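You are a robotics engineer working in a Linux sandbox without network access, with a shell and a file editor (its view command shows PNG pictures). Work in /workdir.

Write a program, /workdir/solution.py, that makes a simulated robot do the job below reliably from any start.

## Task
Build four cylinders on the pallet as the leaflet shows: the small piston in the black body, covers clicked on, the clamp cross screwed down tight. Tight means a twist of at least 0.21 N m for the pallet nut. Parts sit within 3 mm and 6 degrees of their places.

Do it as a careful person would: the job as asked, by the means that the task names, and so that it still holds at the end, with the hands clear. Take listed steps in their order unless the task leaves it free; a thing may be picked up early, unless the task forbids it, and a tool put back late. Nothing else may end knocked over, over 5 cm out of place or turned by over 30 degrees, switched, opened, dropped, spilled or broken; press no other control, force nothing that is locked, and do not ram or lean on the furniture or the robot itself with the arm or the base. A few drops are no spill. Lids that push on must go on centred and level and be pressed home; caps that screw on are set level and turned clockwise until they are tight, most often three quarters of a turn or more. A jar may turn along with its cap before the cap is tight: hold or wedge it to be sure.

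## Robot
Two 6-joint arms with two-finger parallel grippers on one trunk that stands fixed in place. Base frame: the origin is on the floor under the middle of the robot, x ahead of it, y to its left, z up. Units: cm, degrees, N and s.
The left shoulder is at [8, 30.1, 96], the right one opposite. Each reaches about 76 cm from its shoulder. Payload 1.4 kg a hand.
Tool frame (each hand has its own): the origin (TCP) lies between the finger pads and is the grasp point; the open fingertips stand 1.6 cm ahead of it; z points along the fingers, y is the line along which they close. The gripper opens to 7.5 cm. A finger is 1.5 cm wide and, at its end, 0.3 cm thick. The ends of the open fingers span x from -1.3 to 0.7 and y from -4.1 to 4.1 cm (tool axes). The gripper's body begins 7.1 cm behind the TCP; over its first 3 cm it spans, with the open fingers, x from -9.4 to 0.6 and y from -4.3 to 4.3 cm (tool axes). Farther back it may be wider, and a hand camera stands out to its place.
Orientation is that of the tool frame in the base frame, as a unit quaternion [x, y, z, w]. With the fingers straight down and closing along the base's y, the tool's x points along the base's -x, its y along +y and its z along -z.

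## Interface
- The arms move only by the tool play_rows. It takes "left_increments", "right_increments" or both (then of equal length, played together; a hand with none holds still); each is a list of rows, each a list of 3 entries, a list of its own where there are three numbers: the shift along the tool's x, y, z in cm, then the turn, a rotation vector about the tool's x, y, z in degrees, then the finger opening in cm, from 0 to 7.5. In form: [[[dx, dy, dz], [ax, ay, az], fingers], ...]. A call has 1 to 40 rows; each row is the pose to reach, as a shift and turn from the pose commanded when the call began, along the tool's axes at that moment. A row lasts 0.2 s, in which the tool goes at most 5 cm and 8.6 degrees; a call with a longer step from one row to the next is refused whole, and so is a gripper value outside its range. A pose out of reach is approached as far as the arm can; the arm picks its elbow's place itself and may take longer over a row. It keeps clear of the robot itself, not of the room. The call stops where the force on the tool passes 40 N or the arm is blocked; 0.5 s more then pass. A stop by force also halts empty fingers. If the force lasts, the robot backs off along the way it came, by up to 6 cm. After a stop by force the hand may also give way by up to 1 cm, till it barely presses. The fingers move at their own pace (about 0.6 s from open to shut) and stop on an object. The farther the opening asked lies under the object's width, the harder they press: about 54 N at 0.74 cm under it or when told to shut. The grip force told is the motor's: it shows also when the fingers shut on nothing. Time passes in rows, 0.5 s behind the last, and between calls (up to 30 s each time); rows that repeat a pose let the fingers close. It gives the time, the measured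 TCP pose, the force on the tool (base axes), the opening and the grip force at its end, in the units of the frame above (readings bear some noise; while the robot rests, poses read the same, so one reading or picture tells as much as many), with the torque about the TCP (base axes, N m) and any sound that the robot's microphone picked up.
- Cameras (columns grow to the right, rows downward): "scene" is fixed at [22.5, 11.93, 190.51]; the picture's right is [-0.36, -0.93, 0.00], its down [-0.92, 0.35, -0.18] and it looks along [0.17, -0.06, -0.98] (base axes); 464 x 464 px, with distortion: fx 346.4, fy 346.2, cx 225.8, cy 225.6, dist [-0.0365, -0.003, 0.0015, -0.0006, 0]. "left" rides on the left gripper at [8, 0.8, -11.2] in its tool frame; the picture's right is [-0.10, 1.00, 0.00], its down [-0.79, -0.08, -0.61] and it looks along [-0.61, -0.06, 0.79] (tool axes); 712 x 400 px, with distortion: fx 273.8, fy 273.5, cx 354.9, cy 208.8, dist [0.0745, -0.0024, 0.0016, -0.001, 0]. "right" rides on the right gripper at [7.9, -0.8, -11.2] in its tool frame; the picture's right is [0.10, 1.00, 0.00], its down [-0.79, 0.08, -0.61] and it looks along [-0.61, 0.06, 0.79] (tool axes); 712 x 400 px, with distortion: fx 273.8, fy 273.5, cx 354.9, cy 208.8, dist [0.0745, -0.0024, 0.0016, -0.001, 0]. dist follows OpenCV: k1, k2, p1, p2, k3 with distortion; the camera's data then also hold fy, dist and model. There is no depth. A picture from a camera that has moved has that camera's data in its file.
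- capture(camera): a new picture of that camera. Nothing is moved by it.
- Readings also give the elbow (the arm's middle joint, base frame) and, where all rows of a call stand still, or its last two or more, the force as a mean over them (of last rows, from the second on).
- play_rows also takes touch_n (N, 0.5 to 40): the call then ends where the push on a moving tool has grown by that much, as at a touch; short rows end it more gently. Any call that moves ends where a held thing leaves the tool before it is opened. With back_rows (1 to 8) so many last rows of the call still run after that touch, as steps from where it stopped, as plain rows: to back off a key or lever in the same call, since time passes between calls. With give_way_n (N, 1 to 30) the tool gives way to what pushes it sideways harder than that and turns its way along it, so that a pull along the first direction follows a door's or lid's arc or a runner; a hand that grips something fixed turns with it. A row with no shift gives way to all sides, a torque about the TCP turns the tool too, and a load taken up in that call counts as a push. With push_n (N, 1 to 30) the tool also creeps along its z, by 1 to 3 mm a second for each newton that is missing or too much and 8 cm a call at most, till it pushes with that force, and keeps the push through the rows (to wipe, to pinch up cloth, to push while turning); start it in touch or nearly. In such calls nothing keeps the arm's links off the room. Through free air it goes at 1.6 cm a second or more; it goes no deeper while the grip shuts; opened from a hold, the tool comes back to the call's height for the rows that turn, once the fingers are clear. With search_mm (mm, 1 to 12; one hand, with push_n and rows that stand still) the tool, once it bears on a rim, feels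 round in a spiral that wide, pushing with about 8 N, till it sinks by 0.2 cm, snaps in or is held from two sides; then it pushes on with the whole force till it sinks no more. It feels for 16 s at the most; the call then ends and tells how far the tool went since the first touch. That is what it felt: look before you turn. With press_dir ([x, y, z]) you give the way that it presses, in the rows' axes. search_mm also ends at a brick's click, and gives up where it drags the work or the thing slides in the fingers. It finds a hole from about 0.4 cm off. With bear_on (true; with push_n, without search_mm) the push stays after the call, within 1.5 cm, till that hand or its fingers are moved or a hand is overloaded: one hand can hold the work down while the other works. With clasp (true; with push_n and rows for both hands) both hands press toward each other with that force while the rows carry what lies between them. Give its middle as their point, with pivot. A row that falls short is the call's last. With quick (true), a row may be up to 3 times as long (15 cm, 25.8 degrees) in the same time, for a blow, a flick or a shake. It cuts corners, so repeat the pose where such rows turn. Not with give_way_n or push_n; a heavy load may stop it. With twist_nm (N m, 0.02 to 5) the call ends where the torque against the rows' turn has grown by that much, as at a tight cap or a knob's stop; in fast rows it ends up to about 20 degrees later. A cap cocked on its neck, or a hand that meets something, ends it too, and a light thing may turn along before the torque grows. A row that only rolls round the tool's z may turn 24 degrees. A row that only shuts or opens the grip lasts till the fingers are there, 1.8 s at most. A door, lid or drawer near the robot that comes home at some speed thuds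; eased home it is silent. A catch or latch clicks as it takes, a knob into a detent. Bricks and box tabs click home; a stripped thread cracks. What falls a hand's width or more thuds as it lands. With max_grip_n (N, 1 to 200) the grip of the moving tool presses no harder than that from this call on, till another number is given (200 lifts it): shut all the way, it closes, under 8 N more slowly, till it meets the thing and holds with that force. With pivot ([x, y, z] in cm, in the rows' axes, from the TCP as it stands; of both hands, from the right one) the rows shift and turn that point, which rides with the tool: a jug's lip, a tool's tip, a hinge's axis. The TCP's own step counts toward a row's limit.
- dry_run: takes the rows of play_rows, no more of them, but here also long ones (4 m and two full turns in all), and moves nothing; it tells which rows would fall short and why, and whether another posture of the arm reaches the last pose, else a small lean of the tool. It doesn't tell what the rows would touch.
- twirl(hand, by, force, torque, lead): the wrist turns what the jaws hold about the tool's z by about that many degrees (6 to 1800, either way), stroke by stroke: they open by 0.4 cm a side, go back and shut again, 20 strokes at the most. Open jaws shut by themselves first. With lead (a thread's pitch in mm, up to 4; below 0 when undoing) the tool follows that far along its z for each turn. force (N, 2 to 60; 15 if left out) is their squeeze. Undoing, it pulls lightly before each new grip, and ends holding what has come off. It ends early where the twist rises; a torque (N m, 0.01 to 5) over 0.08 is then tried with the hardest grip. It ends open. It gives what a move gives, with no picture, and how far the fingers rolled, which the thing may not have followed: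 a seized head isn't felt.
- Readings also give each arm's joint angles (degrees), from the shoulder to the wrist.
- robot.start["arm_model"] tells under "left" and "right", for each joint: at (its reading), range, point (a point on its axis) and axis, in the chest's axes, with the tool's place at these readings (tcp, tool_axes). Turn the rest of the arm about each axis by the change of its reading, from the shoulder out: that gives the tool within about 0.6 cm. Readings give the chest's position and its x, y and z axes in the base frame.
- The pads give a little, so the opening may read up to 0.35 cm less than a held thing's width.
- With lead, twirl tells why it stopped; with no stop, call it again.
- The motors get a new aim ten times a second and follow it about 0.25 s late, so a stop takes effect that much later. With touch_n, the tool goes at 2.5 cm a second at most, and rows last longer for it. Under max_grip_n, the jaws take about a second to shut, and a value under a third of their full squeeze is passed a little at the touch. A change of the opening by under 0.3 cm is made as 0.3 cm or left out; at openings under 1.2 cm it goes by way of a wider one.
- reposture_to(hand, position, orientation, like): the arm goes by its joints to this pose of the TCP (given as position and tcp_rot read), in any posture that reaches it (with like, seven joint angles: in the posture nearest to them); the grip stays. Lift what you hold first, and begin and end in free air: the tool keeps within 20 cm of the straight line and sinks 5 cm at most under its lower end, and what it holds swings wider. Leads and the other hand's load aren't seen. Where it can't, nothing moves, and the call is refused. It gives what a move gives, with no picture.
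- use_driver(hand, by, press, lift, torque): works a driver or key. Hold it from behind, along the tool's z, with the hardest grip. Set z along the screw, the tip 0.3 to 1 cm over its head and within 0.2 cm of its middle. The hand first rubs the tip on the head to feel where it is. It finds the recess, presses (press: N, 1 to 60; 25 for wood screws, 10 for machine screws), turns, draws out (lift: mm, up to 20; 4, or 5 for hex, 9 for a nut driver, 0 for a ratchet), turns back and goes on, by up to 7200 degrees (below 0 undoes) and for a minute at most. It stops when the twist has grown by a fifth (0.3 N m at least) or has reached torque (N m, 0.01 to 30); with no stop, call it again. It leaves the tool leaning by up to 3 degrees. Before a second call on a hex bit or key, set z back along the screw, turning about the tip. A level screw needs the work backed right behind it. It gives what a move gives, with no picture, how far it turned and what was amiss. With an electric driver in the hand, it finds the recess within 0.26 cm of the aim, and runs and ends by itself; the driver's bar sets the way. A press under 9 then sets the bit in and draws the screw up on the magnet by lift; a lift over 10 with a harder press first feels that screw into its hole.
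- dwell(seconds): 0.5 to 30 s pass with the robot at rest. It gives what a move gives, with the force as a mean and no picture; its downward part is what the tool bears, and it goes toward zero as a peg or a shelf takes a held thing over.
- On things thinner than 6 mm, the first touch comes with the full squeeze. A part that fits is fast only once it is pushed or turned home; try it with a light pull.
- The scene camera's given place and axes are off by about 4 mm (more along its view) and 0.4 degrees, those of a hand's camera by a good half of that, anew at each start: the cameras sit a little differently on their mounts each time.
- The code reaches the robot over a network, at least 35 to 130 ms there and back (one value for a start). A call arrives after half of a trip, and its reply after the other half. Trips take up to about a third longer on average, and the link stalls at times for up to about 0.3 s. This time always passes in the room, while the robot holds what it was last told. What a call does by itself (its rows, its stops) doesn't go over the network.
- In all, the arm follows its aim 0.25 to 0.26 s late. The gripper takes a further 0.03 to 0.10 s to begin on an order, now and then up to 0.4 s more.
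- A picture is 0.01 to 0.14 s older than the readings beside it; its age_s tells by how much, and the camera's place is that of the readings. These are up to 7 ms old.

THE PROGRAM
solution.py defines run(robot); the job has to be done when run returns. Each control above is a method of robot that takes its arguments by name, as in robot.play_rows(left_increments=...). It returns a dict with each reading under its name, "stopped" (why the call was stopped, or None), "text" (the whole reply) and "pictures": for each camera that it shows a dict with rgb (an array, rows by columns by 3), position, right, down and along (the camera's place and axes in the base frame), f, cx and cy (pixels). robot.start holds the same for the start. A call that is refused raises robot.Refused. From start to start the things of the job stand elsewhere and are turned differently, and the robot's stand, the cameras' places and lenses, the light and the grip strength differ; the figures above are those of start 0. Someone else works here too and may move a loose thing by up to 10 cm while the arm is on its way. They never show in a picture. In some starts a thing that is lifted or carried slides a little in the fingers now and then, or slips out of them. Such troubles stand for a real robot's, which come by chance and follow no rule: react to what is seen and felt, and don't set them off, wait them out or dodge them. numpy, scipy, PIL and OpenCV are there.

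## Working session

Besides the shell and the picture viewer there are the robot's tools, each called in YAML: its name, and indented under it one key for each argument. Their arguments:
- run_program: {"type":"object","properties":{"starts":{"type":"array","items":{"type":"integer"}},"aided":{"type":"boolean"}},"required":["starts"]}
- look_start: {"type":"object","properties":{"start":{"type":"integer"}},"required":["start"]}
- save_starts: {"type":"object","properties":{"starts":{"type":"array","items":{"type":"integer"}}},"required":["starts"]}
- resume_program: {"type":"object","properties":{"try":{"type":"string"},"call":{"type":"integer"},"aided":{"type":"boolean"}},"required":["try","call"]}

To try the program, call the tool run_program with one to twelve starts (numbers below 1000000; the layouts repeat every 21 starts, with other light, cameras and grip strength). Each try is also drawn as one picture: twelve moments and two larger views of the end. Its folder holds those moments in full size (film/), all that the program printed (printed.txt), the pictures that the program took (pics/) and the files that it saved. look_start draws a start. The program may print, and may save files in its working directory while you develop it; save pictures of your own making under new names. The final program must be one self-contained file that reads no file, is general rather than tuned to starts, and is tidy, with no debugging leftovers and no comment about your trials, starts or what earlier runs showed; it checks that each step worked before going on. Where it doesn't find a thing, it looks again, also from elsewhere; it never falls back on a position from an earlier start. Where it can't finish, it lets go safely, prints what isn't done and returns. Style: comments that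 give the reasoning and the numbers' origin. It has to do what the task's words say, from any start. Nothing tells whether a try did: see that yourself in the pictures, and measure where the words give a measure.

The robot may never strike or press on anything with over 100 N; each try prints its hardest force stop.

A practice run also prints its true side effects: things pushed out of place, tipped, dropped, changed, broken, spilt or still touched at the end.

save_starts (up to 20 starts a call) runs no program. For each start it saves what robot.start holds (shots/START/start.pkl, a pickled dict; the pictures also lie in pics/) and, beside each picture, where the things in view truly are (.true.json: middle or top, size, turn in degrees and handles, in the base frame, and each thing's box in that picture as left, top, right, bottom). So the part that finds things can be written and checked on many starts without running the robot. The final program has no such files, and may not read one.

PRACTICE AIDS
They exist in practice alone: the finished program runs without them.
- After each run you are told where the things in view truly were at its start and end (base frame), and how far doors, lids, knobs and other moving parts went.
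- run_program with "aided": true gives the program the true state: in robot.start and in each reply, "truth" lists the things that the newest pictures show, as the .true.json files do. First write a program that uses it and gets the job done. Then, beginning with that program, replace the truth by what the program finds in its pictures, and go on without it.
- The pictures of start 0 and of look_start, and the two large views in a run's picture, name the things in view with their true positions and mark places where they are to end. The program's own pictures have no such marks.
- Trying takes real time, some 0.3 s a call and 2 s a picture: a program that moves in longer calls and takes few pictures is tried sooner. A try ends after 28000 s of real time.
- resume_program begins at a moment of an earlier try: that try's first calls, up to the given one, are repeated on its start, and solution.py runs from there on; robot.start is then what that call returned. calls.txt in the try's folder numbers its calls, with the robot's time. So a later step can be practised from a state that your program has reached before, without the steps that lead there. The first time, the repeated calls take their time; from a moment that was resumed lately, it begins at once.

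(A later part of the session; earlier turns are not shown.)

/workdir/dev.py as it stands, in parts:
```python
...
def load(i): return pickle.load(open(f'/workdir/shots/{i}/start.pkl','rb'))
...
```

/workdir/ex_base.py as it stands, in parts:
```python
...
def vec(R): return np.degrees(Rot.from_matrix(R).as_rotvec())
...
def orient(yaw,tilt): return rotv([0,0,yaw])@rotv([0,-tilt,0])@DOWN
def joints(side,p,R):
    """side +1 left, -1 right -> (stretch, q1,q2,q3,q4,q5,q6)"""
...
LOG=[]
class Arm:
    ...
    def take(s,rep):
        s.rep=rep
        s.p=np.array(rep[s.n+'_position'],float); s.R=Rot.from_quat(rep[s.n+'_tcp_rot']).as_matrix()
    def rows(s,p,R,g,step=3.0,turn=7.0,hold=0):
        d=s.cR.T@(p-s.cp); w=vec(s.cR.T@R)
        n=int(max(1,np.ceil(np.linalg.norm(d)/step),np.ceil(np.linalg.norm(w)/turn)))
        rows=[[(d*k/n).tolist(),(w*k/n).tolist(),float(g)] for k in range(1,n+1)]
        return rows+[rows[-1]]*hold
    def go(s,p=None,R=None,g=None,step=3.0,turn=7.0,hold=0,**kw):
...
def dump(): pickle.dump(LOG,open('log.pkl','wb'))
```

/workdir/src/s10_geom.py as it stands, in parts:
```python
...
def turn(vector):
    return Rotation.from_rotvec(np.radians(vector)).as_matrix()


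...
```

run_program:
  starts: [0,3,5,9]
  aided: true

```text
start 0: the program ran to its end; ended at 62 s after 66 calls; force stops 0; side effects: none; picture: runs/006_start0/film.png
truly, at the start (base frame, cm): cylinder pallet middle [58.7, 44.2, 78.0], turned 17.0 degrees; cylinder body middle [35.8, 37.7, 75.6], turned -153.0 degrees; large piston middle [51.9, -32.7, 76.3], turned -146.0 degrees; return spring middle [36.0, -24.6, 74.8], turned -107.0 degrees; cylinder body middle [61.1, 28.0, 75.6], turned -14.0 degrees; small piston middle [44.5, -23.7, 76.3], turned 100.0 degrees; return spring middle [64.9, -19.4, 74.8], turned -88.0 degrees; cylinder body middle [29.3, 57.8, 75.6], turned -97.0 degrees; large piston middle [46.4, -9.7, 76.3], turned -125.0 degrees; return spring middle [40.2, -27.4, 74.8], turned 115.0 degrees; cylinder body middle [44.1, 53.0, 75.6], turned -168.0 degrees; large piston middle [39.6, -18.5, 76.3], turned 65.0 degrees; return spring middle [29.2, -23.9, 74.8], turned 2.0 degrees; clamp cross middle [54.8, -15.8, 75.1], turned -177.0 degrees; cylinder cover middle [44.1, 28.6, 74.7], turned 111.0 degrees; cylinder cover middle [55.9, -0.4, 74.7], turned 9.0 degrees
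truly, at the end (base frame, cm): cylinder pallet middle [58.7, 44.2, 78.0], turned 17.0 degrees; cylinder body middle [35.8, 37.7, 75.6], turned -153.0 degrees; large piston middle [51.9, -32.7, 76.3], turned -146.0 degrees; return spring middle [36.0, -24.6, 74.8], turned -107.0 degrees; cylinder body middle [61.1, 28.0, 75.6], turned -14.0 degrees; small piston middle [44.5, -23.7, 76.3], turned 100.0 degrees; large piston middle [46.4, -9.7, 76.3], turned -125.0 degrees; return spring middle [40.2, -27.4, 74.8], turned 115.0 degrees; cylinder body middle [44.1, 53.0, 75.6], turned -168.0 degrees; large piston middle [39.6, -18.5, 76.3], turned 65.0 degrees; return spring middle [29.2, -23.9, 74.8], turned 2.0 degrees; clamp cross middle [54.8, -15.8, 75.1], turned -177.0 degrees; cylinder cover middle [44.1, 28.6, 74.7], turned 111.0 degrees; cylinder cover middle [55.9, -0.4, 74.7], turned 9.0 degrees; cylinder cover middle [32.3, 25.9, 74.7], turned -43.0 degrees; cylinder cover middle [36.5, 18.1, 74.7], turned 1.0 degrees
 0.]
left t=37.7 cmd [49.82  9.78 88.01] err [ 0.03  0.04 -0.1 ] [-0.28  0.14 -0.19] F [-0.8, 0.3, -0.4] w 7.5 0.0 stop None real 0.4
   moved [ 0.   -0.1   0.04]
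left t=38.5 cmd [49.82  9.78 87.94] err [ 0.02  0.01 -0.02] [-0.28  0.14 -0.19] F [0.7, -0.3, 0.5] w 7.5 0.1 stop None real 0.4
   moved [-0.01 -0.03  0.01]
left t=39.3 cmd [49.82  9.78 87.87] err [0.02 0.   0.02] [-0.28  0.14 -0.19] F [0.0, 0.9, 1.4] w 7.5 0.1 stop None real 0.5
   moved [ 0.   -0.01 -0.03]
left t=40.1 cmd [49.82  9.78 87.8 ] err [0.06 0.04 0.1 ] [-0.17  0.11 -0.16] F [0.5, 0.2, 0.7] w 7.5 0.0 stop None real 0.6
   moved [0.04 0.04 0.01]
left t=40.9 cmd [49.82  9.78 87.73] err [0.05 0.04 0.17] [-0.17  0.11 -0.16] F [0.3, 0.6, 0.2] w 7.5 0.0 stop None real 0.4
   moved [-0.01  0.    0.  ]
left t=41.7 cmd [49.82  9.78 87.66] err [0.05 0.04 0.23] [-0.17  0.11 -0.16] F [0.3, 0.6, 0.9] w 7.5 0.1 stop None real 0.6
   moved [ 0.    0.   -0.01]
descend
left t=42.7 cmd [49.82  9.78 87.16] err [-0.03  0.04  0.31] [-0.36 -0.1  -0.1 ] F [0.7, 0.3, 0.3] w 7.5 0.2 stop None real 0.8
left t=43.7 cmd [49.82  9.78 86.66] err [0.01 0.06 0.43] [-0.36 -0.21 -0.2 ] F [0.6, -0.7, 0.8] w 7.5 0.0 stop None real 0.5
left t=44.7 cmd [49.82  9.78 86.16] err [0.09 0.06 0.36] [-0.33 -0.11 -0.2 ] F [-0.1, 0.0, 1.0] w 7.5 0.1 stop None real 0.5
left t=45.8 cmd [49.82  9.78 85.66] err [0.05 0.03 0.3 ] [-0.33 -0.11 -0.2 ] F [0.3, 0.3, 0.2] w 7.5 0.1 stop None real 0.9
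left t=48.1 cmd [28. 40. 98.] err [-0.25  0.   -0.14] [-0.15  0.21  0.04] F [-2.6, -1.8, -2.5] w 7.5 0.2 stop None real 1.2
right t=50.8 cmd [38.31 -4.76 95.  ] err [0.13 0.45 0.18] [ 0.36 -0.09  0.22] F [4.8, 2.7, 1.4] w 7.5 0.1 stop None real 1.4
right t=52.3 cmd [ 48.6  -10.14  92.  ] err [-0.02 -0.14 -0.14] [-0.16 -0.16 -0.26] F [4.9, 1.8, 0.4] w 7.5 0.1 stop None real 0.8
right t=54.2 cmd [27.41 -6.22 95.  ] err [ 0.26  0.15 -0.22] [-0.22  0.04  0.49] F [0.6, 1.8, -0.5] w 7.5 0.1 stop None real 1.0
right t=55.9 cmd [ 32.08 -23.01  95.  ] err [ 0.25 -0.02 -0.41] [-0.06  0.03 -0.09] F [0.1, 0.0, -0.8] w 7.5 0.1 stop None real 1.2
right t=58.0 cmd [ 34.74 -41.61  95.  ] err [-0.09 -0.21  0.  ] [-0.21  0.07  0.18] F [-0.4, 0.0, 0.1] w 7.5 0.0 stop None real 1.2
right t=60.0 cmd [ 50.94 -32.36  95.  ] err [ 0.    0.19 -0.08] [ 0.21  0.05 -0.09] F [2.3, -0.4, 0.9] w 7.5 0.1 stop None real 1.0
right t=61.9 cmd [ 28. -40.  98.] err [ 0.05 -0.23 -0.12] [-0.02 -0.11 -0.15] F [3.1, -1.3, 1.2] w 7.5 0.2 stop None real 1.3
end 19:23:33 47.37269687652588

start 3: the program ran to its end; ended at 58 s after 66 calls; force stops 0; side effects: none; picture: runs/006_start3/film.png
truly, at the start (base frame, cm): cylinder pallet middle [49.6, 34.1, 78.0], turned -9.0 degrees; cylinder body middle [60.1, 12.2, 75.6], turned -116.0 degrees; large piston middle [47.1, -28.7, 76.3], turned 154.0 degrees; return spring middle [61.0, 0.8, 74.8], turned -91.0 degrees; cylinder body middle [29.0, -12.3, 75.6], turned -146.0 degrees; small piston middle [30.1, -1.4, 76.3], turned 165.0 degrees; return spring middle [41.4, -28.2, 74.8], turned -150.0 degrees; cylinder body middle [32.6, 15.9, 75.6], turned 112.0 degrees; large piston middle [32.6, -20.7, 76.3], turned 96.0 degrees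; return spring middle [37.4, 1.8, 74.8], turned 152.0 degrees; cylinder body middle [31.2, 8.2, 75.6], turned 74.0 degrees; large piston middle [37.5, 7.3, 76.3], turned -46.0 degrees; return spring middle [24.8, -18.7, 74.8], turned 63.0 degrees; clamp cross middle [44.5, -17.7, 75.1], turned -113.0 degrees; cylinder cover middle [22.9, 1.0, 74.7], turned 106.0 degrees; cylinder cover middle [33.7, 34.1, 74.7], turned -118.0 degrees
truly, at the end (base frame, cm): cylinder pallet middle [49.6, 34.1, 78.0], turned -9.0 degrees; cylinder body middle [60.1, 12.2, 75.6], turned -116.0 degrees; large piston middle [47.1, -28.7, 76.3], turned 154.0 degrees; return spring middle [61.0, 0.8, 74.8], turned -91.0 degrees; cylinder body middle [29.0, -12.3, 75.6], turned -146.0 degrees; small piston middle [30.1, -1.4, 76.3], turned 165.0 degrees; return spring middle [41.4, -28.2, 74.8], turned -150.0 degrees; cylinder body middle [32.6, 15.9, 75.6], turned 112.0 degrees; large piston middle [32.6, -20.7, 76.3], turned 96.0 degrees; return spring middle [37.4, 1.8, 74.8], turned 152.0 degrees; cylinder body middle [31.2, 8.2, 75.6], turned 74.0 degrees; large piston middle [37.5, 7.3, 76.3], turned -46.0 degrees; return spring middle [24.8, -18.7, 74.8], turned 63.0 degrees; clamp cross middle [44.5, -17.7, 75.1], turned -113.0 degrees; cylinder cover middle [22.9, 1.0, 74.7], turned 106.0 degrees; cylinder cover middle [33.7, 34.1, 74.7], turned -118.0 degrees
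 [49.9   9.88 88.07] err [-0.01  0.08 -0.08] [-0.01 -0.04  0.01] F [-0.5, 0.7, -1.1] w 7.49 0.1 stop None real 0.5
   moved [ 0.   -0.01  0.  ]
left t=36.4 cmd [49.9   9.88 88.  ] err [-0.01  0.07 -0.02] [-0.01 -0.04  0.01] F [-0.2, -0.3, 0.0] w 7.49 0.2 stop None real 0.5
   moved [ 0.   -0.01 -0.01]
left t=37.1 cmd [49.9   9.88 87.93] err [0.02 0.05 0.06] [-0.03 -0.14  0.02] F [0.5, 0.6, -0.9] w 7.49 0.0 stop None real 0.4
   moved [ 0.03 -0.02  0.01]
left t=37.9 cmd [49.9   9.88 87.86] err [0.02 0.05 0.13] [-0.03 -0.14  0.02] F [0.1, 0.6, 0.0] w 7.49 0.0 stop None real 0.9
   moved [0. 0. 0.]
left t=38.8 cmd [49.9   9.88 87.79] err [0.05 0.03 0.21] [-0.03 -0.14  0.02] F [-0.1, -0.2, 0.3] w 7.49 0.2 stop None real 0.4
   moved [ 0.03 -0.02  0.01]
left t=39.5 cmd [49.9   9.88 87.72] err [0.01 0.04 0.16] [-0.03 -0.14  0.02] F [0.4, -0.2, -0.1] w 7.49 0.0 stop None real 0.3
   moved [-0.04  0.01 -0.12]
descend
left t=40.5 cmd [49.9   9.88 87.22] err [0.18 0.01 0.3 ] [-0.22 -0.47 -0.02] F [-1.2, -0.2, -0.1] w 7.49 0.0 stop None real 0.4
left t=41.4 cmd [49.9   9.88 86.72] err [0.07 0.04 0.27] [-0.19 -0.36 -0.02] F [0.2, 0.2, 0.6] w 7.49 0.0 stop None real 0.5
left t=42.4 cmd [49.9   9.88 86.22] err [ 0.09 -0.06  0.45] [-0.22 -0.47 -0.02] F [0.0, 0.7, 0.2] w 7.49 0.0 stop None real 0.6
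left t=43.4 cmd [49.9   9.88 85.72] err [0.07 0.   0.45] [-0.25 -0.47  0.09] F [-1.0, 0.2, 0.1] w 7.49 0.0 stop None real 0.8
left t=45.7 cmd [28. 40. 98.] err [0.09 0.04 0.12] [-0.07 -0.25  0.15] F [2.5, 1.1, 1.4] w 7.49 0.0 stop None real 1.0
right t=47.5 cmd [38.31 -4.76 95.  ] err [ 0.06 -0.11  0.34] [ 0.34 -0.33 -0.26] F [-2.7, -2.0, -0.2] w 7.49 0.0 stop None real 0.9
right t=49.0 cmd [ 48.6  -10.14  92.  ] err [ 0.17 -0.15  0.37] [-0.01 -0.19 -0.41] F [-1.9, 0.3, -1.4] w 7.49 0.0 stop None real 1.1
right t=50.8 cmd [27.41 -6.22 95.  ] err [0.05 0.18 0.04] [-0.26 -0.32  0.5 ] F [2.0, 0.6, 0.3] w 7.49 0.1 stop None real 0.9
right t=52.5 cmd [ 32.08 -23.01  95.  ] err [ 0.23  0.23 -0.01] [-0.16 -0.22 -0.31] F [0.3, -0.2, -0.2] w 7.49 0.0 stop None real 1.1
right t=54.5 cmd [ 34.74 -41.61  95.  ] err [-0.03 -0.14  0.03] [-0.21  0.07  0.18] F [-2.7, 1.2, -0.8] w 7.49 0.0 stop None real 1.7
right t=56.3 cmd [ 50.94 -32.36  95.  ] err [ 0.09 -0.23  0.41] [-0.04 -0.17  0.  ] F [-3.4, 0.9, -0.8] w 7.49 0.0 stop None real 0.9
right t=58.1 cmd [ 28. -40.  98.] err [ 0.19 -0.08 -0.3 ] [-0.25 -0.07  0.08] F [1.3, 0.1, 0.5] w 7.49 0.0 stop None real 1.3
end 19:23:33 47.80092787742615

start 5: the program ran to its end; ended at 64 s after 66 calls; force stops 0; side effects: none; picture: runs/006_start5/film.png
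truly, at the start (base frame, cm): cylinder pallet middle [62.8, 30.2, 78.0], turned -93.0 degrees; cylinder body middle [43.0, 9.0, 75.6], turned -168.0 degrees; large piston middle [80.3, -23.0, 76.3], turned 167.0 degrees; return spring middle [51.4, -11.7, 74.8], turned 166.0 degrees; cylinder body middle [44.0, 41.7, 75.6], turned 100.0 degrees; small piston middle [41.5, -33.7, 76.3], turned -50.0 degrees; return spring middle [49.6, -38.1, 74.8], turned -84.0 degrees; cylinder body middle [49.0, 31.3, 75.6], turned -161.0 degrees; large piston middle [49.1, -32.0, 76.3], turned -17.0 degrees; return spring middle [37.4, 16.5, 74.8], turned -87.0 degrees; cylinder body middle [42.7, 49.7, 75.6], turned 81.0 degrees; large piston middle [36.8, -19.8, 76.3], turned -5.0 degrees; return spring middle [59.5, -30.0, 74.8], turned 145.0 degrees; clamp cross middle [63.8, -15.3, 75.1], turned 96.0 degrees; cylinder cover middle [43.1, 18.9, 74.7], turned -4.0 degrees; cylinder cover middle [34.8, 21.3, 74.7], turned 10.0 degrees
truly, at the end (base frame, cm): cylinder pallet middle [62.8, 30.2, 78.0], turned -93.0 degrees; cylinder body middle [43.0, 9.0, 75.6], turned -168.0 degrees; large piston middle [80.3, -23.0, 76.3], turned 167.0 degrees; return spring middle [51.4, -11.7, 74.8], turned 166.0 degrees; cylinder body middle [44.0, 41.7, 75.6], turned 100.0 degrees; small piston middle [41.5, -33.7, 76.3], turned -50.0 degrees; return spring middle [49.6, -38.1, 74.8], turned -84.0 degrees; cylinder body middle [49.0, 31.3, 75.6], turned -161.0 degrees; large piston middle [49.1, -32.0, 76.3], turned -17.0 degrees; large piston middle [36.8, -19.8, 76.3], turned -5.0 degrees; return spring middle [59.5, -30.0, 74.8], turned 145.0 degrees; clamp cross middle [63.8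, -15.3, 75.1], turned 96.0 degrees; cylinder cover middle [43.1, 18.9, 74.7], turned -4.0 degrees; cylinder cover middle [34.8, 21.3, 74.7], turned 10.0 degrees; cylinder cover middle [40.9, 2.9, 74.7], turned 90.0 degrees; cylinder cover middle [34.9, -3.7, 74.7], turned -63.0 degrees
md [49.89  9.75 88.36] err [-0.05  0.13 -0.12] [0.09 0.43 0.01] F [-0.4, 0.5, -1.0] w 7.5 0.1 stop None real 0.5
   moved [ 0.   -0.01  0.01]
left t=39.5 cmd [49.89  9.75 88.29] err [-0.06  0.13 -0.04] [0.09 0.43 0.01] F [-0.1, 0.0, -0.6] w 7.5 0.1 stop None real 0.7
   moved [-0.01  0.    0.01]
left t=40.3 cmd [49.89  9.75 88.22] err [-0.11  0.04 -0.01] [0.09 0.43 0.01] F [0.4, 0.2, 0.1] w 7.5 0.0 stop None real 0.6
   moved [-0.05 -0.09 -0.04]
left t=41.1 cmd [49.89  9.75 88.15] err [-0.04  0.    0.11] [-0.04  0.2  -0.14] F [0.2, -0.4, 0.4] w 7.5 0.1 stop None real 0.7
   moved [ 0.07 -0.04  0.05]
left t=42.0 cmd [49.89  9.75 88.08] err [-0.01  0.02  0.18] [-0.04  0.2  -0.14] F [-1.2, 0.9, -0.3] w 7.5 0.0 stop None real 0.6
   moved [0.03 0.02 0.  ]
left t=42.8 cmd [49.89  9.75 88.01] err [0.07 0.08 0.2 ] [-0.09  0.1  -0.03] F [-0.5, 1.1, -0.8] w 7.5 0.2 stop None real 0.4
   moved [ 0.08  0.06 -0.05]
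descend
left t=43.9 cmd [49.89  9.75 87.51] err [ 0.18 -0.1   0.44] [-0.14 -0.12 -0.01] F [0.7, 1.0, -0.3] w 7.5 0.1 stop None real 0.4
left t=44.9 cmd [49.89  9.75 87.01] err [ 0.02 -0.02  0.31] [-0.12 -0.01 -0.02] F [0.4, -0.1, 0.6] w 7.5 0.2 stop None real 0.9
left t=45.9 cmd [49.89  9.75 86.51] err [ 0.11 -0.02  0.41] [-0.15 -0.15 -0.04] F [0.0, 0.2, 0.8] w 7.5 0.1 stop None real 0.6
left t=47.0 cmd [49.89  9.75 86.01] err [ 0.05 -0.05  0.36] [-0.12 -0.01 -0.02] F [0.4, 0.2, 1.2] w 7.5 0.2 stop None real 0.6
left t=49.4 cmd [28. 40. 98.] err [0.06 0.15 0.15] [-0.15  0.21  0.17] F [-4.0, -1.0, -2.7] w 7.5 0.0 stop None real 1.2
right t=52.2 cmd [38.31 -4.76 95.  ] err [-0.1   0.32  0.46] [ 0.4  -0.2   0.22] F [-2.0, -1.5, 0.4] w 7.5 0.1 stop None real 1.8
right t=53.8 cmd [ 48.6  -10.14  92.  ] err [-0.16  0.04  0.04] [-0.23  0.21 -0.17] F [-1.7, -0.7, 0.6] w 7.5 0.0 stop None real 0.8
right t=55.8 cmd [27.41 -6.22 95.  ] err [ 0.28  0.11 -0.08] [-0.26  0.14  0.15] F [1.2, 0.6, 1.5] w 7.5 0.2 stop None real 1.3
right t=57.5 cmd [ 32.08 -23.01  95.  ] err [0.07 0.1  0.28] [-0.17 -0.09 -0.19] F [0.2, -1.0, -0.4] w 7.5 0.0 stop None real 1.0
right t=59.7 cmd [ 34.74 -41.61  95.  ] err [-0.1  -0.18  0.09] [-0.14  0.28  0.4 ] F [-0.1, 0.1, 0.0] w 7.5 0.0 stop None real 1.3
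right t=61.6 cmd [ 50.94 -32.36  95.  ] err [-0.23 -0.11  0.12] [-0.    0.17 -0.23] F [-2.6, -0.2, -0.5] w 7.5 0.0 stop None real 1.5
right t=63.6 cmd [ 28. -40.  98.] err [-0.24 -0.14 -0.03] [-0.04 -0.23 -0.17] F [3.1, -0.8, 0.4] w 7.5 0.0 stop None real 1.5
end 19:23:35 50.50877356529236

start 9: the program ran to its end; ended at 61 s after 66 calls; force stops 0; side effects: none; picture: runs/006_start9/film.png
truly, at the start (base frame, cm): cylinder pallet middle [58.7, 32.4, 78.0], turned -105.0 degrees; cylinder body middle [46.5, 32.3, 75.6], turned 9.0 degrees; large piston middle [67.4, -8.0, 76.3], turned 90.0 degrees; return spring middle [51.4, -23.0, 74.8], turned -9.0 degrees; cylinder body middle [44.5, 2.1, 75.6], turned -87.0 degrees; small piston middle [34.8, -40.8, 76.3], turned -67.0 degrees; return spring middle [56.9, -39.8, 74.8], turned -92.0 degrees; cylinder body middle [63.2, 16.7, 75.6], turned 27.0 degrees; large piston middle [39.0, -10.9, 76.3], turned 128.0 degrees; return spring middle [38.6, -24.8, 74.8], turned 60.0 degrees; cylinder body middle [69.6, 0.0, 75.6], turned 175.0 degrees; large piston middle [36.6, -34.5, 76.3], turned 157.0 degrees; return spring middle [34.1, -26.1, 74.8], turned -163.0 degrees; clamp cross middle [63.3, -24.6, 75.1], turned 173.0 degrees; cylinder cover middle [34.7, 5.8, 74.7], turned 31.0 degrees; cylinder cover middle [45.2, 9.6, 74.7], turned 36.0 degrees
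truly, at the end (base frame, cm): cylinder pallet middle [58.7, 32.4, 78.0], turned -105.0 degrees; cylinder body middle [46.5, 32.3, 75.6], turned 9.0 degrees; large piston middle [67.4, -8.0, 76.3], turned 90.0 degrees; return spring middle [51.4, -23.0, 74.8], turned -9.0 degrees; cylinder body middle [44.5, 2.1, 75.6], turned -87.0 degrees; small piston middle [34.8, -40.8, 76.3], turned -67.0 degrees; return spring middle [56.9, -39.8, 74.8], turned -92.0 degrees; cylinder body middle [63.2, 16.7, 75.6], turned 27.0 degrees; large piston middle [39.0, -10.9, 76.3], turned 128.0 degrees; return spring middle [38.6, -24.8, 74.8], turned 60.0 degrees; cylinder body middle [69.6, 0.0, 75.6], turned 175.0 degrees; large piston middle [36.6, -34.5, 76.3], turned 157.0 degrees; return spring middle [34.1, -26.1, 74.8], turned -163.0 degrees; clamp cross middle [63.3, -24.6, 75.1], turned 173.0 degrees; cylinder cover middle [34.7, 5.8, 74.7], turned 31.0 degrees; cylinder cover middle [45.2, 9.6, 74.7], turned 36.0 degrees
cmd [49.79  9.84 87.98] err [-0.01  0.02 -0.1 ] [-0.04  0.34 -0.02] F [-0.7, 0.2, 0.3] w 7.5 0.1 stop None real 0.4
   moved [ 0.    0.   -0.02]
left t=37.8 cmd [49.79  9.84 87.91] err [ 0.    0.05 -0.09] [-0.04  0.34 -0.02] F [0.8, -0.3, 0.2] w 7.5 0.3 stop None real 0.5
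   moved [ 0.01  0.03 -0.06]
left t=38.6 cmd [49.79  9.84 87.84] err [ 0.    0.05 -0.02] [-0.04  0.34 -0.02] F [1.0, -1.1, 0.8] w 7.5 0.1 stop None real 0.5
   moved [0. 0. 0.]
left t=39.4 cmd [49.79  9.84 87.77] err [0.   0.03 0.05] [-0.04  0.34 -0.02] F [0.6, 0.2, -1.2] w 7.5 0.0 stop None real 0.8
   moved [ 0.   -0.02  0.  ]
left t=40.2 cmd [49.79  9.84 87.7 ] err [0.06 0.03 0.13] [-0.07  0.21 -0.03] F [1.9, -1.3, 0.6] w 7.5 0.1 stop None real 0.4
   moved [0.06 0.   0.01]
left t=41.0 cmd [49.79  9.84 87.63] err [ 0.09 -0.01  0.18] [-0.09  0.1  -0.03] F [0.7, -0.2, 0.6] w 7.5 0.0 stop None real 0.4
   moved [ 0.03 -0.04 -0.02]
descend
left t=42.0 cmd [49.79  9.84 87.13] err [0.1  0.   0.38] [-0.28 -0.09  0.07] F [0.2, -0.6, 0.7] w 7.5 0.1 stop None real 0.5
left t=42.9 cmd [49.79  9.84 86.63] err [0.04 0.01 0.37] [-0.22  0.01 -0.05] F [0.5, 0.3, 0.6] w 7.5 0.1 stop None real 0.4
left t=43.9 cmd [49.79  9.84 86.13] err [ 0.1  -0.08  0.43] [-0.28 -0.09  0.07] F [-0.7, -1.3, 0.0] w 7.5 0.1 stop None real 0.6
left t=44.9 cmd [49.79  9.84 85.63] err [ 0.09 -0.03  0.3 ] [-0.22  0.01 -0.05] F [0.7, -0.3, 0.6] w 7.5 0.0 stop None real 1.0
left t=47.3 cmd [28. 40. 98.] err [-0.16 -0.13  0.06] [-0.13  0.09  0.15] F [-1.8, -1.3, -1.3] w 7.5 0.0 stop None real 1.8
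right t=50.1 cmd [38.31 -4.76 95.  ] err [ 0.18 -0.16  0.12] [ 0.19 -0.26 -0.15] F [-0.9, -0.9, -0.4] w 7.5 0.1 stop None real 1.7
right t=51.6 cmd [ 48.6  -10.14  92.  ] err [ 0.13 -0.1   0.09] [-0.37  0.01 -0.31] F [-6.4, -2.5, -1.5] w 7.5 0.1 stop None real 0.9
right t=53.4 cmd [27.41 -6.22 95.  ] err [ 0.2   0.01 -0.03] [ 0.01 -0.03  0.25] F [-0.3, 0.8, -1.1] w 7.5 0.1 stop None real 1.1
right t=55.1 cmd [ 32.08 -23.01  95.  ] err [0.13 0.12 0.03] [-0.05 -0.08 -0.2 ] F [0.4, -0.2, -1.1] w 7.5 0.0 stop None real 0.8
right t=57.2 cmd [ 34.74 -41.61  95.  ] err [-0.13 -0.14  0.  ] [-0.1   0.03  0.18] F [-0.8, 0.7, -1.2] w 7.5 0.1 stop None real 1.0
right t=59.1 cmd [ 50.94 -32.36  95.  ] err [-0.06  0.11  0.18] [ 0.35 -0.07 -0.31] F [-1.7, -0.3, -1.3] w 7.5 0.0 stop None real 1.1
right t=61.0 cmd [ 28. -40.  98.] err [ 0.28 -0.06  0.  ] [-0.13 -0.09 -0.17] F [-0.5, 0.7, -0.7] w 7.5 0.0 stop None real 1.1
end 19:23:33 48.11078071594238
```

```bash
cd /workdir; cat > tmp/f1.py <<'E'
import sys; sys.path.insert(0,'/workdir')
from dev import *
from ex_base import joints
np.set_printoptions(suppress=True,linewidth=200,precision=2,floatmode='fixed',sign=' ')
for st in (0,5):
    L=pickle.load(open(f'/workdir/runs/006_start{st}/log.pkl','rb'))
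    G=[e for e in L if e[0]=='go' and e[1]=='left'][6:]
    q0=None
    for e in G[:-1]:
        r=e[4]; p=np.array(r['left_position']); R=Rot.from_quat(r['left_tcp_rot']).as_matrix()
        qc=joints(1,e[2],e[3])[1:]; q=joints(1,p,R)[1:]
        if q0 is None: q0=qc
        print(e[2]-[50,10,88],p-[50,10,88],'qc',qc-q0,'q',q-q0)
    print(r['text'])
E
python tmp/f1.py
```

```text
[ 0.00  0.00  0.00] [ 0.15  0.23  0.25] qc [ 0.00  0.00  0.00  0.00  0.00  0.00] q [-0.38 -0.29 -0.03  0.04 -0.18 -0.09]
[ 0.00  0.00  0.00] [ 0.05  0.19  0.12] qc [ 0.00  0.00  0.00  0.00  0.00  0.00] q [-0.33 -0.30  0.25 -0.15 -0.32 -0.12]
[-0.05 -0.19 -0.12] [ 0.00  0.05  0.09] qc [ 0.25  0.15  0.05 -0.20  0.13  0.22] q [-0.14 -0.26  0.28 -0.22 -0.29 -0.19]
[-0.05 -0.24 -0.21] [ 0.00 -0.08 -0.01] qc [ 0.31  0.26  0.10 -0.35  0.16  0.27] q [ 0.02 -0.08  0.23 -0.36 -0.21 -0.06]
[-0.05 -0.16 -0.20] [-0.01 -0.08  0.00] qc [ 0.22  0.18  0.20 -0.37  0.11  0.19] q [-0.02 -0.13  0.28 -0.39 -0.34 -0.06]
[-0.04 -0.08 -0.20] [ 0.01 -0.04 -0.02] qc [ 0.12  0.13  0.28 -0.40  0.06  0.10] q [-0.08 -0.11  0.30 -0.43 -0.37 -0.11]
[ 0.03 -0.08 -0.20] [ 0.02 -0.03 -0.04] qc [ 0.08  0.26  0.06 -0.32  0.04  0.07] q [-0.09 -0.09  0.31 -0.46 -0.37 -0.13]
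[ 0.10 -0.08 -0.20] [ 0.10 -0.05 -0.11] qc [ 0.04  0.40 -0.16 -0.24  0.02  0.04] q [-0.07  0.17  0.06 -0.42 -0.22 -0.00]
[ 0.17 -0.08 -0.20] [ 0.10 -0.05 -0.10] qc [ 0.00  0.54 -0.37 -0.16  0.00  0.00] q [-0.07  0.16  0.05 -0.40 -0.22 -0.00]
[ 0.24 -0.08 -0.20] [ 0.12 -0.11 -0.03] qc [-0.03  0.67 -0.59 -0.08 -0.02 -0.03] q [ 0.00  0.10  0.02 -0.45 -0.17  0.03]
[ 0.17 -0.08 -0.20] [ 0.17 -0.03 -0.04] qc [ 0.00  0.54 -0.37 -0.16  0.00  0.00] q [-0.12  0.13  0.00 -0.47 -0.20  0.03]
[ 0.10 -0.08 -0.20] [ 0.17 -0.03 -0.03] qc [ 0.04  0.40 -0.16 -0.24  0.02  0.04] q [-0.12  0.12 -0.01 -0.45 -0.20  0.03]
[ 0.03 -0.08 -0.20] [ 0.16 -0.04 -0.03] qc [ 0.08  0.26  0.06 -0.32  0.04  0.07] q [-0.10  0.11  0.01 -0.45 -0.19  0.05]
[-0.04 -0.08 -0.20] [ 0.16 -0.04 -0.03] qc [ 0.12  0.13  0.28 -0.40  0.06  0.10] q [-0.10  0.11  0.01 -0.45 -0.19  0.05]
[-0.11 -0.08 -0.20] [ 0.06 -0.02 -0.14] qc [ 0.15 -0.01  0.49 -0.48  0.08  0.13] q [-0.09  0.17  0.10 -0.34 -0.25 -0.02]
[-0.18 -0.08 -0.20] [ 0.04 -0.06 -0.14] qc [ 0.19 -0.15  0.71 -0.56  0.10  0.17] q [-0.08  0.15  0.13 -0.38 -0.38 -0.08]
[-0.18 -0.01 -0.20] [-0.10  0.08 -0.32] qc [ 0.11 -0.21  0.81 -0.60  0.05  0.09] q [-0.14  0.05  0.63 -0.55 -0.32 -0.05]
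[-0.18  0.06 -0.20] [-0.10  0.08 -0.32] qc [ 0.03 -0.27  0.90 -0.63  0.01  0.02] q [-0.14  0.05  0.63 -0.55 -0.32 -0.05]
[-0.18  0.13 -0.20] [-0.11  0.08 -0.32] qc [-0.06 -0.33  1.00 -0.67 -0.03 -0.05] q [-0.14  0.03  0.66 -0.56 -0.32 -0.05]
[-0.18  0.20 -0.20] [-0.24  0.12 -0.44] qc [-0.14 -0.39  1.10 -0.70 -0.07 -0.12] q [-0.13 -0.07  1.06 -0.72 -0.33 -0.01]
[-0.18  0.13 -0.20] [-0.24  0.12 -0.45] qc [-0.06 -0.33  1.00 -0.67 -0.03 -0.05] q [-0.13 -0.06  1.08 -0.74 -0.33 -0.01]
[-0.18  0.06 -0.20] [-0.24  0.12 -0.45] qc [ 0.03 -0.27  0.90 -0.63  0.01  0.02] q [-0.13 -0.06  1.08 -0.74 -0.33 -0.01]
[-0.18 -0.01 -0.20] [-0.24  0.12 -0.44] qc [ 0.11 -0.21  0.81 -0.60  0.05  0.09] q [-0.13 -0.07  1.06 -0.72 -0.33 -0.01]
[-0.18 -0.08 -0.20] [-0.25  0.05 -0.44] qc [ 0.19 -0.15  0.71 -0.56  0.10  0.17] q [-0.04 -0.02  0.99 -0.69 -0.31 -0.04]
[-0.18 -0.15 -0.20] [-0.21  0.00 -0.39] qc [ 0.28 -0.08  0.61 -0.53  0.14  0.24] q [ 0.01 -0.04  0.94 -0.76 -0.28 -0.03]
[-0.18 -0.22 -0.20] [-0.24 -0.01 -0.39] qc [ 0.36 -0.02  0.51 -0.49  0.18  0.31] q [ 0.04 -0.09  1.02 -0.79 -0.26 -0.00]
[-0.18 -0.22 -0.13] [-0.11 -0.09 -0.14] qc [ 0.36 -0.07  0.42 -0.35  0.18  0.31] q [ 0.07 -0.02  0.35 -0.30 -0.22  0.02]
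[-0.18 -0.22 -0.06] [-0.12 -0.09 -0.12] qc [ 0.36 -0.12  0.33 -0.21  0.18  0.31] q [ 0.08 -0.05  0.35 -0.27 -0.22  0.03]
[-0.18 -0.22  0.01] [-0.15 -0.08 -0.13] qc [ 0.36 -0.16  0.23 -0.07  0.18  0.31] q [ 0.07 -0.03  0.30 -0.14 -0.24  0.03]
[-0.18 -0.22  0.08] [-0.15 -0.08 -0.13] qc [ 0.36 -0.21  0.14  0.07  0.18  0.31] q [ 0.07 -0.03  0.30 -0.14 -0.24  0.03]
[-0.18 -0.22  0.01] [-0.15 -0.18 -0.09] qc [ 0.36 -0.16  0.23 -0.07  0.18  0.31] q [ 0.16 -0.06  0.31 -0.24 -0.29  0.13]
[-0.18 -0.22 -0.06] [-0.16 -0.21 -0.08] qc [ 0.36 -0.12  0.33 -0.21  0.18  0.31] q [ 0.20 -0.06  0.29 -0.22 -0.27  0.16]
[-0.18 -0.22 -0.13] [-0.16 -0.22 -0.11] qc [ 0.36 -0.07  0.42 -0.35  0.18  0.31] q [ 0.21 -0.04  0.32 -0.27 -0.26  0.17]
[-0.18 -0.22 -0.20] [-0.12 -0.18 -0.10] qc [ 0.36 -0.02  0.51 -0.49  0.18  0.31] q [ 0.19  0.02  0.20 -0.18 -0.16  0.12]
[-0.18 -0.22 -0.27] [-0.13 -0.18 -0.10] qc [ 0.36  0.03  0.60 -0.63  0.18  0.31] q [ 0.19 -0.00  0.23 -0.20 -0.16  0.13]
[-0.18 -0.22 -0.34] [-0.13 -0.18 -0.11] qc [ 0.36  0.07  0.69 -0.77  0.18  0.31] q [ 0.19  0.00  0.24 -0.22 -0.16  0.13]
[-0.18 -0.22 -0.84] [-0.21 -0.18 -0.53] qc [ 0.36  0.42  1.33 -1.76  0.18  0.31] q [ 0.21 -0.07  1.46 -1.63 -0.19  0.24]
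[-0.18 -0.22 -1.34] [-0.17 -0.16 -0.91] qc [ 0.36  0.79  1.95 -2.74  0.18  0.31] q [ 0.17  0.19  2.00 -2.53 -0.22  0.10]
[-0.18 -0.22 -1.84] [-0.09 -0.16 -1.48] qc [ 0.36  1.18  2.54 -3.72  0.18  0.31] q [ 0.12  0.84  2.28 -3.36 -0.27  0.06]
[-0.18 -0.22 -2.34] [-0.13 -0.19 -2.04] qc [ 0.36  1.58  3.11 -4.69  0.18  0.31] q [ 0.18  1.23  3.02 -4.49 -0.24  0.11]
t: 45.8
left_position: [49.87, 9.81, 85.96]
left_tcp_rot: [0.21, 0.942, -0.059, 0.254]
left_contact_force: [0.3, 0.3, 0.2]
left_wrist_torque: [0.0, 0.04, -0.04]
left_gripper_width: 7.5
left_grasp_force: 0.1
left_joint angles: [24.6, 33.3, 0.0, 91.7, 24.8, 89.5, -0.4]
left_elbow: [20.99, 23.11, 118.1]
right_position: [29.63, -40.36, 97.48]
right_tcp_rot: [0.001, 1.0, -0.005, -0.001]
right_contact_force: [-0.1, 0.0, -0.1]
right_wrist_torque: [0.0, -0.02, 0.0]
right_gripper_width: 7.5
right_grasp_force: 0.1
right_joint angles: [-20.0, 5.8, 0.0, 99.8, 74.4, 90.6, -19.8]
right_elbow: [10.39, -31.6, 122.3]
left joints allow a turn about the tool's z of: [120.0, -120.0]
chest position: [-0.02, -0.01, 95.99]
chest axes: [[1.0, 0.0, 0.0], [0.0, 1.0, 0.0], [0.0, 0.0, 1.0]]
[ 0.00  0.00  0.00] [ 0.33  0.20  0.40] qc [ 0.00  0.00  0.00  0.00  0.00  0.00] q [-0.57 -0.06 -0.73  0.43 -0.58 -0.06]
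[ 0.00  0.00  0.00] [ 0.31  0.16  0.42] qc [ 0.00  0.00  0.00  0.00  0.00  0.00] q [-0.51 -0.07 -0.76  0.48 -0.57 -0.11]
[-0.31 -0.16 -0.42] [-0.13  0.20 -0.24] qc [ 0.36 -0.18  1.28 -1.10  0.18  0.31] q [-0.17 -0.20  0.85 -0.56 -0.06 -0.01]
[-0.18 -0.36 -0.18] [-0.09 -0.15 -0.19] qc [ 0.53  0.09  0.29 -0.38  0.26  0.46] q [ 0.18  0.12  0.24 -0.31 -0.03  0.19]
[-0.09 -0.21  0.01] [-0.12 -0.10 -0.14] qc [ 0.30  0.00 -0.03  0.03  0.15  0.26] q [ 0.12  0.07  0.16 -0.07 -0.11  0.04]
[ 0.03 -0.11  0.15] [-0.02 -0.04 -0.01] qc [ 0.11  0.06 -0.45  0.39  0.06  0.10] q [-0.00  0.13 -0.23  0.26 -0.14  0.04]
[ 0.10 -0.11  0.15] [ 0.03 -0.08  0.03] qc [ 0.08  0.20 -0.67  0.47  0.04  0.07] q [ 0.03  0.15 -0.32  0.22 -0.11  0.06]
[ 0.17 -0.11  0.15] [ 0.13 -0.06  0.16] qc [ 0.04  0.33 -0.89  0.55  0.02  0.03] q [-0.08  0.14 -0.58  0.35 -0.25 -0.01]
[ 0.24 -0.11  0.15] [ 0.20 -0.05  0.26] qc [ 0.00  0.47 -1.10  0.63  0.00  0.00] q [-0.13  0.21 -0.92  0.63 -0.27 -0.05]
[ 0.31 -0.11  0.15] [ 0.19 -0.09  0.27] qc [-0.04  0.61 -1.32  0.71 -0.02 -0.03] q [-0.04  0.23 -0.98  0.69 -0.09  0.11]
[ 0.24 -0.11  0.15] [ 0.15 -0.11  0.26] qc [ 0.00  0.47 -1.10  0.63  0.00  0.00] q [ 0.00  0.26 -1.04  0.83 -0.09  0.15]
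[ 0.17 -0.11  0.15] [ 0.12 -0.07  0.22] qc [ 0.04  0.33 -0.89  0.55  0.02  0.03] q [ 0.01  0.21 -0.88  0.74 -0.01  0.02]
[ 0.10 -0.11  0.15] [ 0.12 -0.07  0.21] qc [ 0.08  0.20 -0.67  0.47  0.04  0.07] q [ 0.01  0.22 -0.87  0.72 -0.01  0.02]
[ 0.03 -0.11  0.15] [ 0.10 -0.11  0.22] qc [ 0.11  0.06 -0.45  0.39  0.06  0.10] q [ 0.07  0.21 -0.88  0.74  0.02  0.07]
[-0.04 -0.11  0.15] [-0.04  0.01  0.05] qc [ 0.15 -0.08 -0.23  0.31  0.08  0.13] q [-0.02  0.21 -0.60  0.81 -0.09  0.03]
[-0.11 -0.11  0.15] [-0.15 -0.01  0.00] qc [ 0.19 -0.22 -0.02  0.23  0.10  0.17] q [ 0.06  0.04 -0.21  0.60 -0.04  0.10]
[-0.11 -0.04  0.15] [-0.16 -0.01  0.02] qc [ 0.11 -0.28  0.08  0.20  0.05  0.09] q [ 0.06  0.01 -0.21  0.62 -0.04  0.11]
[-0.11  0.03  0.15] [-0.16 -0.01  0.02] qc [ 0.02 -0.34  0.18  0.16  0.01  0.02] q [ 0.06  0.01 -0.21  0.62 -0.04  0.11]
[-0.11  0.10  0.15] [-0.13  0.11 -0.02] qc [-0.06 -0.40  0.28  0.12 -0.03 -0.05] q [-0.14 -0.03 -0.05  0.48 -0.25 -0.04]
[-0.11  0.17  0.15] [-0.14  0.08  0.02] qc [-0.14 -0.46  0.37  0.09 -0.07 -0.12] q [-0.05 -0.03 -0.15  0.60 -0.10  0.00]
[-0.11  0.10  0.15] [-0.15  0.07  0.01] qc [-0.06 -0.40  0.28  0.12 -0.03 -0.05] q [-0.04 -0.03 -0.12  0.58 -0.09  0.02]
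[-0.11  0.03  0.15] [-0.13  0.11  0.01] qc [ 0.02 -0.34  0.18  0.16  0.01  0.02] q [-0.09 -0.03 -0.11  0.57 -0.09  0.08]
[-0.11 -0.04  0.15] [-0.15  0.03  0.01] qc [ 0.11 -0.28  0.08  0.20  0.05  0.09] q [ 0.01  0.00 -0.17  0.60 -0.07  0.06]
[-0.11 -0.11  0.15] [-0.19 -0.05  0.02] qc [ 0.19 -0.22 -0.02  0.23  0.10  0.17] q [ 0.13 -0.01 -0.17  0.61 -0.01  0.16]
[-0.11 -0.18  0.15] [-0.19 -0.05  0.03] qc [ 0.27 -0.15 -0.12  0.27  0.14  0.24] q [ 0.13 -0.02 -0.19  0.63 -0.01  0.16]
[-0.11 -0.25  0.15] [-0.20 -0.10  0.03] qc [ 0.36 -0.09 -0.21  0.30  0.18  0.31] q [ 0.19  0.01 -0.23  0.64  0.02  0.22]
[-0.11 -0.25  0.22] [-0.20 -0.09  0.03] qc [ 0.36 -0.13 -0.31  0.44  0.18  0.31] q [ 0.18 -0.00 -0.21  0.64  0.02  0.21]
[-0.11 -0.25  0.29] [-0.19 -0.08  0.10] qc [ 0.36 -0.18 -0.40  0.58  0.18  0.31] q [ 0.16 -0.04 -0.32  0.79  0.01  0.19]
[-0.11 -0.25  0.36] [-0.15 -0.13  0.19] qc [ 0.36 -0.22 -0.50  0.72  0.18  0.31] q [ 0.20  0.03 -0.64  1.04  0.03  0.23]
[-0.11 -0.25  0.43] [-0.16 -0.11  0.23] qc [ 0.36 -0.27 -0.60  0.86  0.18  0.31] q [ 0.14 -0.05 -0.61  1.07 -0.14  0.09]
[-0.11 -0.25  0.36] [-0.16 -0.12  0.24] qc [ 0.36 -0.22 -0.50  0.72  0.18  0.31] q [ 0.20 -0.03 -0.66  1.12  0.02  0.22]
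[-0.11 -0.25  0.29] [-0.17 -0.12  0.25] qc [ 0.36 -0.18 -0.40  0.58  0.18  0.31] q [ 0.20 -0.06 -0.65  1.13  0.02  0.23]
[-0.11 -0.25  0.22] [-0.22 -0.21  0.21] qc [ 0.36 -0.13 -0.31  0.44  0.18  0.31] q [ 0.34 -0.05 -0.57  1.04  0.09  0.34]
[-0.11 -0.25  0.15] [-0.15 -0.25  0.26] qc [ 0.36 -0.09 -0.21  0.30  0.18  0.31] q [ 0.32 -0.11 -0.50  0.77 -0.01  0.21]
[-0.11 -0.25  0.08] [-0.12 -0.23  0.26] qc [ 0.36 -0.04 -0.12  0.16  0.18  0.31] q [ 0.28 -0.07 -0.56  0.79 -0.03  0.18]
[-0.11 -0.25  0.01] [-0.04 -0.17  0.21] qc [ 0.36  0.00 -0.03  0.02  0.18  0.31] q [ 0.17 -0.02 -0.48  0.55 -0.03  0.19]
[-0.11 -0.25 -0.49] [ 0.07 -0.35 -0.05] qc [ 0.36  0.34  0.63 -0.97  0.18  0.31] q [ 0.35  0.35 -0.39 -0.14  0.10  0.33]
[-0.11 -0.25 -0.99] [-0.09 -0.27 -0.68] qc [ 0.36  0.69  1.26 -1.96  0.18  0.31] q [ 0.33  0.48  0.87 -1.42  0.07  0.32]
[-0.11 -0.25 -1.49] [ 0.00 -0.27 -1.08] qc [ 0.36  1.06  1.87 -2.94  0.18  0.31] q [ 0.29  0.84  1.31 -2.35  0.06  0.25]
[-0.11 -0.25 -1.99] [-0.06 -0.30 -1.63] qc [ 0.36  1.45  2.46 -3.91  0.18  0.31] q [ 0.35  1.27  1.91 -3.23  0.08  0.34]
t: 47.0
left_position: [49.94, 9.7, 86.37]
left_tcp_rot: [0.209, 0.943, -0.057, 0.253]
left_contact_force: [0.4, 0.2, 1.2]
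left_wrist_torque: [0.02, -0.02, -0.03]
left_gripper_width: 7.5
left_grasp_force: 0.2
left_joint angles: [24.7, 33.2, 0.0, 90.7, 25.9, 89.7, -0.2]
left_elbow: [21.0, 23.12, 118.11]
right_position: [27.09, -44.9, 102.1]
right_tcp_rot: [0.002, 1.0, -0.006, 0.001]
right_contact_force: [-0.8, 0.7, -1.2]
right_wrist_torque: [-0.02, -0.02, -0.02]
right_gripper_width: 7.5
right_grasp_force: 0.0
right_joint angles: [-30.0, 5.3, 0.0, 89.7, 84.6, 90.6, -29.8]
right_elbow: [9.8, -32.2, 122.3]
left joints allow a turn about the tool's z of: [120.0, -120.0]
chest position: [0.0, 0.02, 96.01]
chest axes: [[1.0, 0.0, 0.0], [0.0, 1.0, 0.0], [0.0, 0.0, 1.0]]
```

```bash
cd /workdir; python - <<'E'
from dev import *
s=load(0); p=s['pictures']['left']; print({k:v for k,v in p.items() if k!='rgb'}); print(s['left_tcp_rot'])
E
cat >> ex_base.py <<'E'
def pose(p=(0,0,0),R=np.eye(3)):
    T=np.eye(4); T[:3,:3]=R; T[:3,3]=p; return T
def FK(side,q):
    q1,q2,q3,q4,q5,q6=q; turn=rotv
    T=pose((6,30*side,96),turn([0,0,-side*q1]))@pose((2,0,0),turn([0,q2,0]))@pose((0,0,26.4),turn([0,q3-13.76,0]))@pose((0,0,25.225),turn([0,q4+13.76,0]))
    return T@pose((0,0,7.4),turn([-side*(q5-90),0,0]))@pose((0,0,0),turn([0,0,-side*q6]))@pose((4.4,0,16.63))
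def playq(a,qs,g=None,tag='',**kw):
    g=a.g if g is None else g; rows=[]
    for q in qs:
        T=FK(a.side,q); rows.append([(a.cR.T@(T[:3,3]-a.cp)).tolist(),vec(a.cR.T@T[:3,:3]).tolist(),float(g)])
    rep=a.r.play_rows(**{a.n+'_increments':rows},**kw); a.take(rep); a.cp,a.cR,a.g=T[:3,3],T[:3,:3],g
    LOG.append(('q',tag,np.array(qs[-1]),{k:v for k,v in rep.items() if k!='pictures'}))
    return rep
E
cat ex_base.py > solution.py; cat >> solution.py <<'E'
def run(robot):
    import io,contextlib
    np.set_printoptions(suppress=True,linewidth=200,precision=2,floatmode='fixed',sign=' ')
    a=Arm(robot,'left'); rng=np.random.default_rng(1)
    Q=lambda:joints(1,a.p,a.R)[1:]
    pats={'d6':(.7,[1,-.8,.6,-.45,.3,0]),'d10':(.8,[1,-.9,.8,-.7,.6,-.5,.4,-.3,.2,0]),'d6big':(1.3,[1,-.8,.6,-.45,.3,-.15,0]),'dd':(.7,[1,1,-.75,-.75,.5,.5,-.3,-.3,0]),'int':(0,[0])}
    out={k:[] for k in pats}
    with contextlib.redirect_stdout(io.StringIO()):
      for n in range(3):
        for k,(A,pat) in pats.items():
            tgt=np.array([48,12,89.])+rng.uniform(-2,2,3); R=orient(-25+rng.uniform(-10,10),30+rng.uniform(-5,5)); a.go(tgt,R,step=4.5,turn=8.4)
            e=[a.p-tgt]; aim=tgt.copy()
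            for it in range(3):
                if it or k=='int': aim=aim-(a.p-tgt)
                q=joints(1,aim,R)[1:]; playq(a,[q+A*s*np.array([1,1,-1,1,1,1]) for s in pat],tag=k); e.append(a.p-tgt)
            out[k].append(np.array(e))
      T=[t['centre'][:2] for t in robot.start['truth']]; 
      C=[(x,y) for x in range(38,50) for y in range(15,40)]; c=max(C,key=lambda c:min(np.hypot(*(np.array(T)-c).T)))
      a.go([c[0],c[1],88],orient(0,25),g=0,step=4.5,turn=8.4); a.go([c[0],c[1],78.5])
    rep=a.go([c[0],c[1],73],step=.5,touch_n=4)
    z=a.p.copy()
    for d in (0,.5,1,1.5,2,3,4,2,0):
        a.go(z-[0,0,d],step=.5,hold=2); print('   ',a.rep['left_wrist_torque'],joints(1,a.cp,a.cR)[1:]-Q())
    a.go(z+[0,0,10])
    dump()
    for k in out: print(k,'rms per iteration',np.sqrt((np.array(out[k])**2).mean(0)).tolist().__repr__() and np.sqrt((np.array(out[k])**2).mean(0)).ravel())
E
```

```text
{'position': array([ 26.46,  31.65, 108.98]), 'right': array([0.0976, 0.9952, 0.0036]), 'down': array([ 0.7874, -0.0794,  0.6114]), 'along': array([ 0.6088, -0.0569, -0.7913]), 'f': 273.8, 'cx': 354.9, 'cy': 208.8, 'fy': 273.5, 'dist': array([ 0.0745, -0.0024,  0.0016, -0.001 ,  0.    ]), 'model': 'radial', 'age_s': 0.016}
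[0.0, 1.0, 0.002, -0.001]
```

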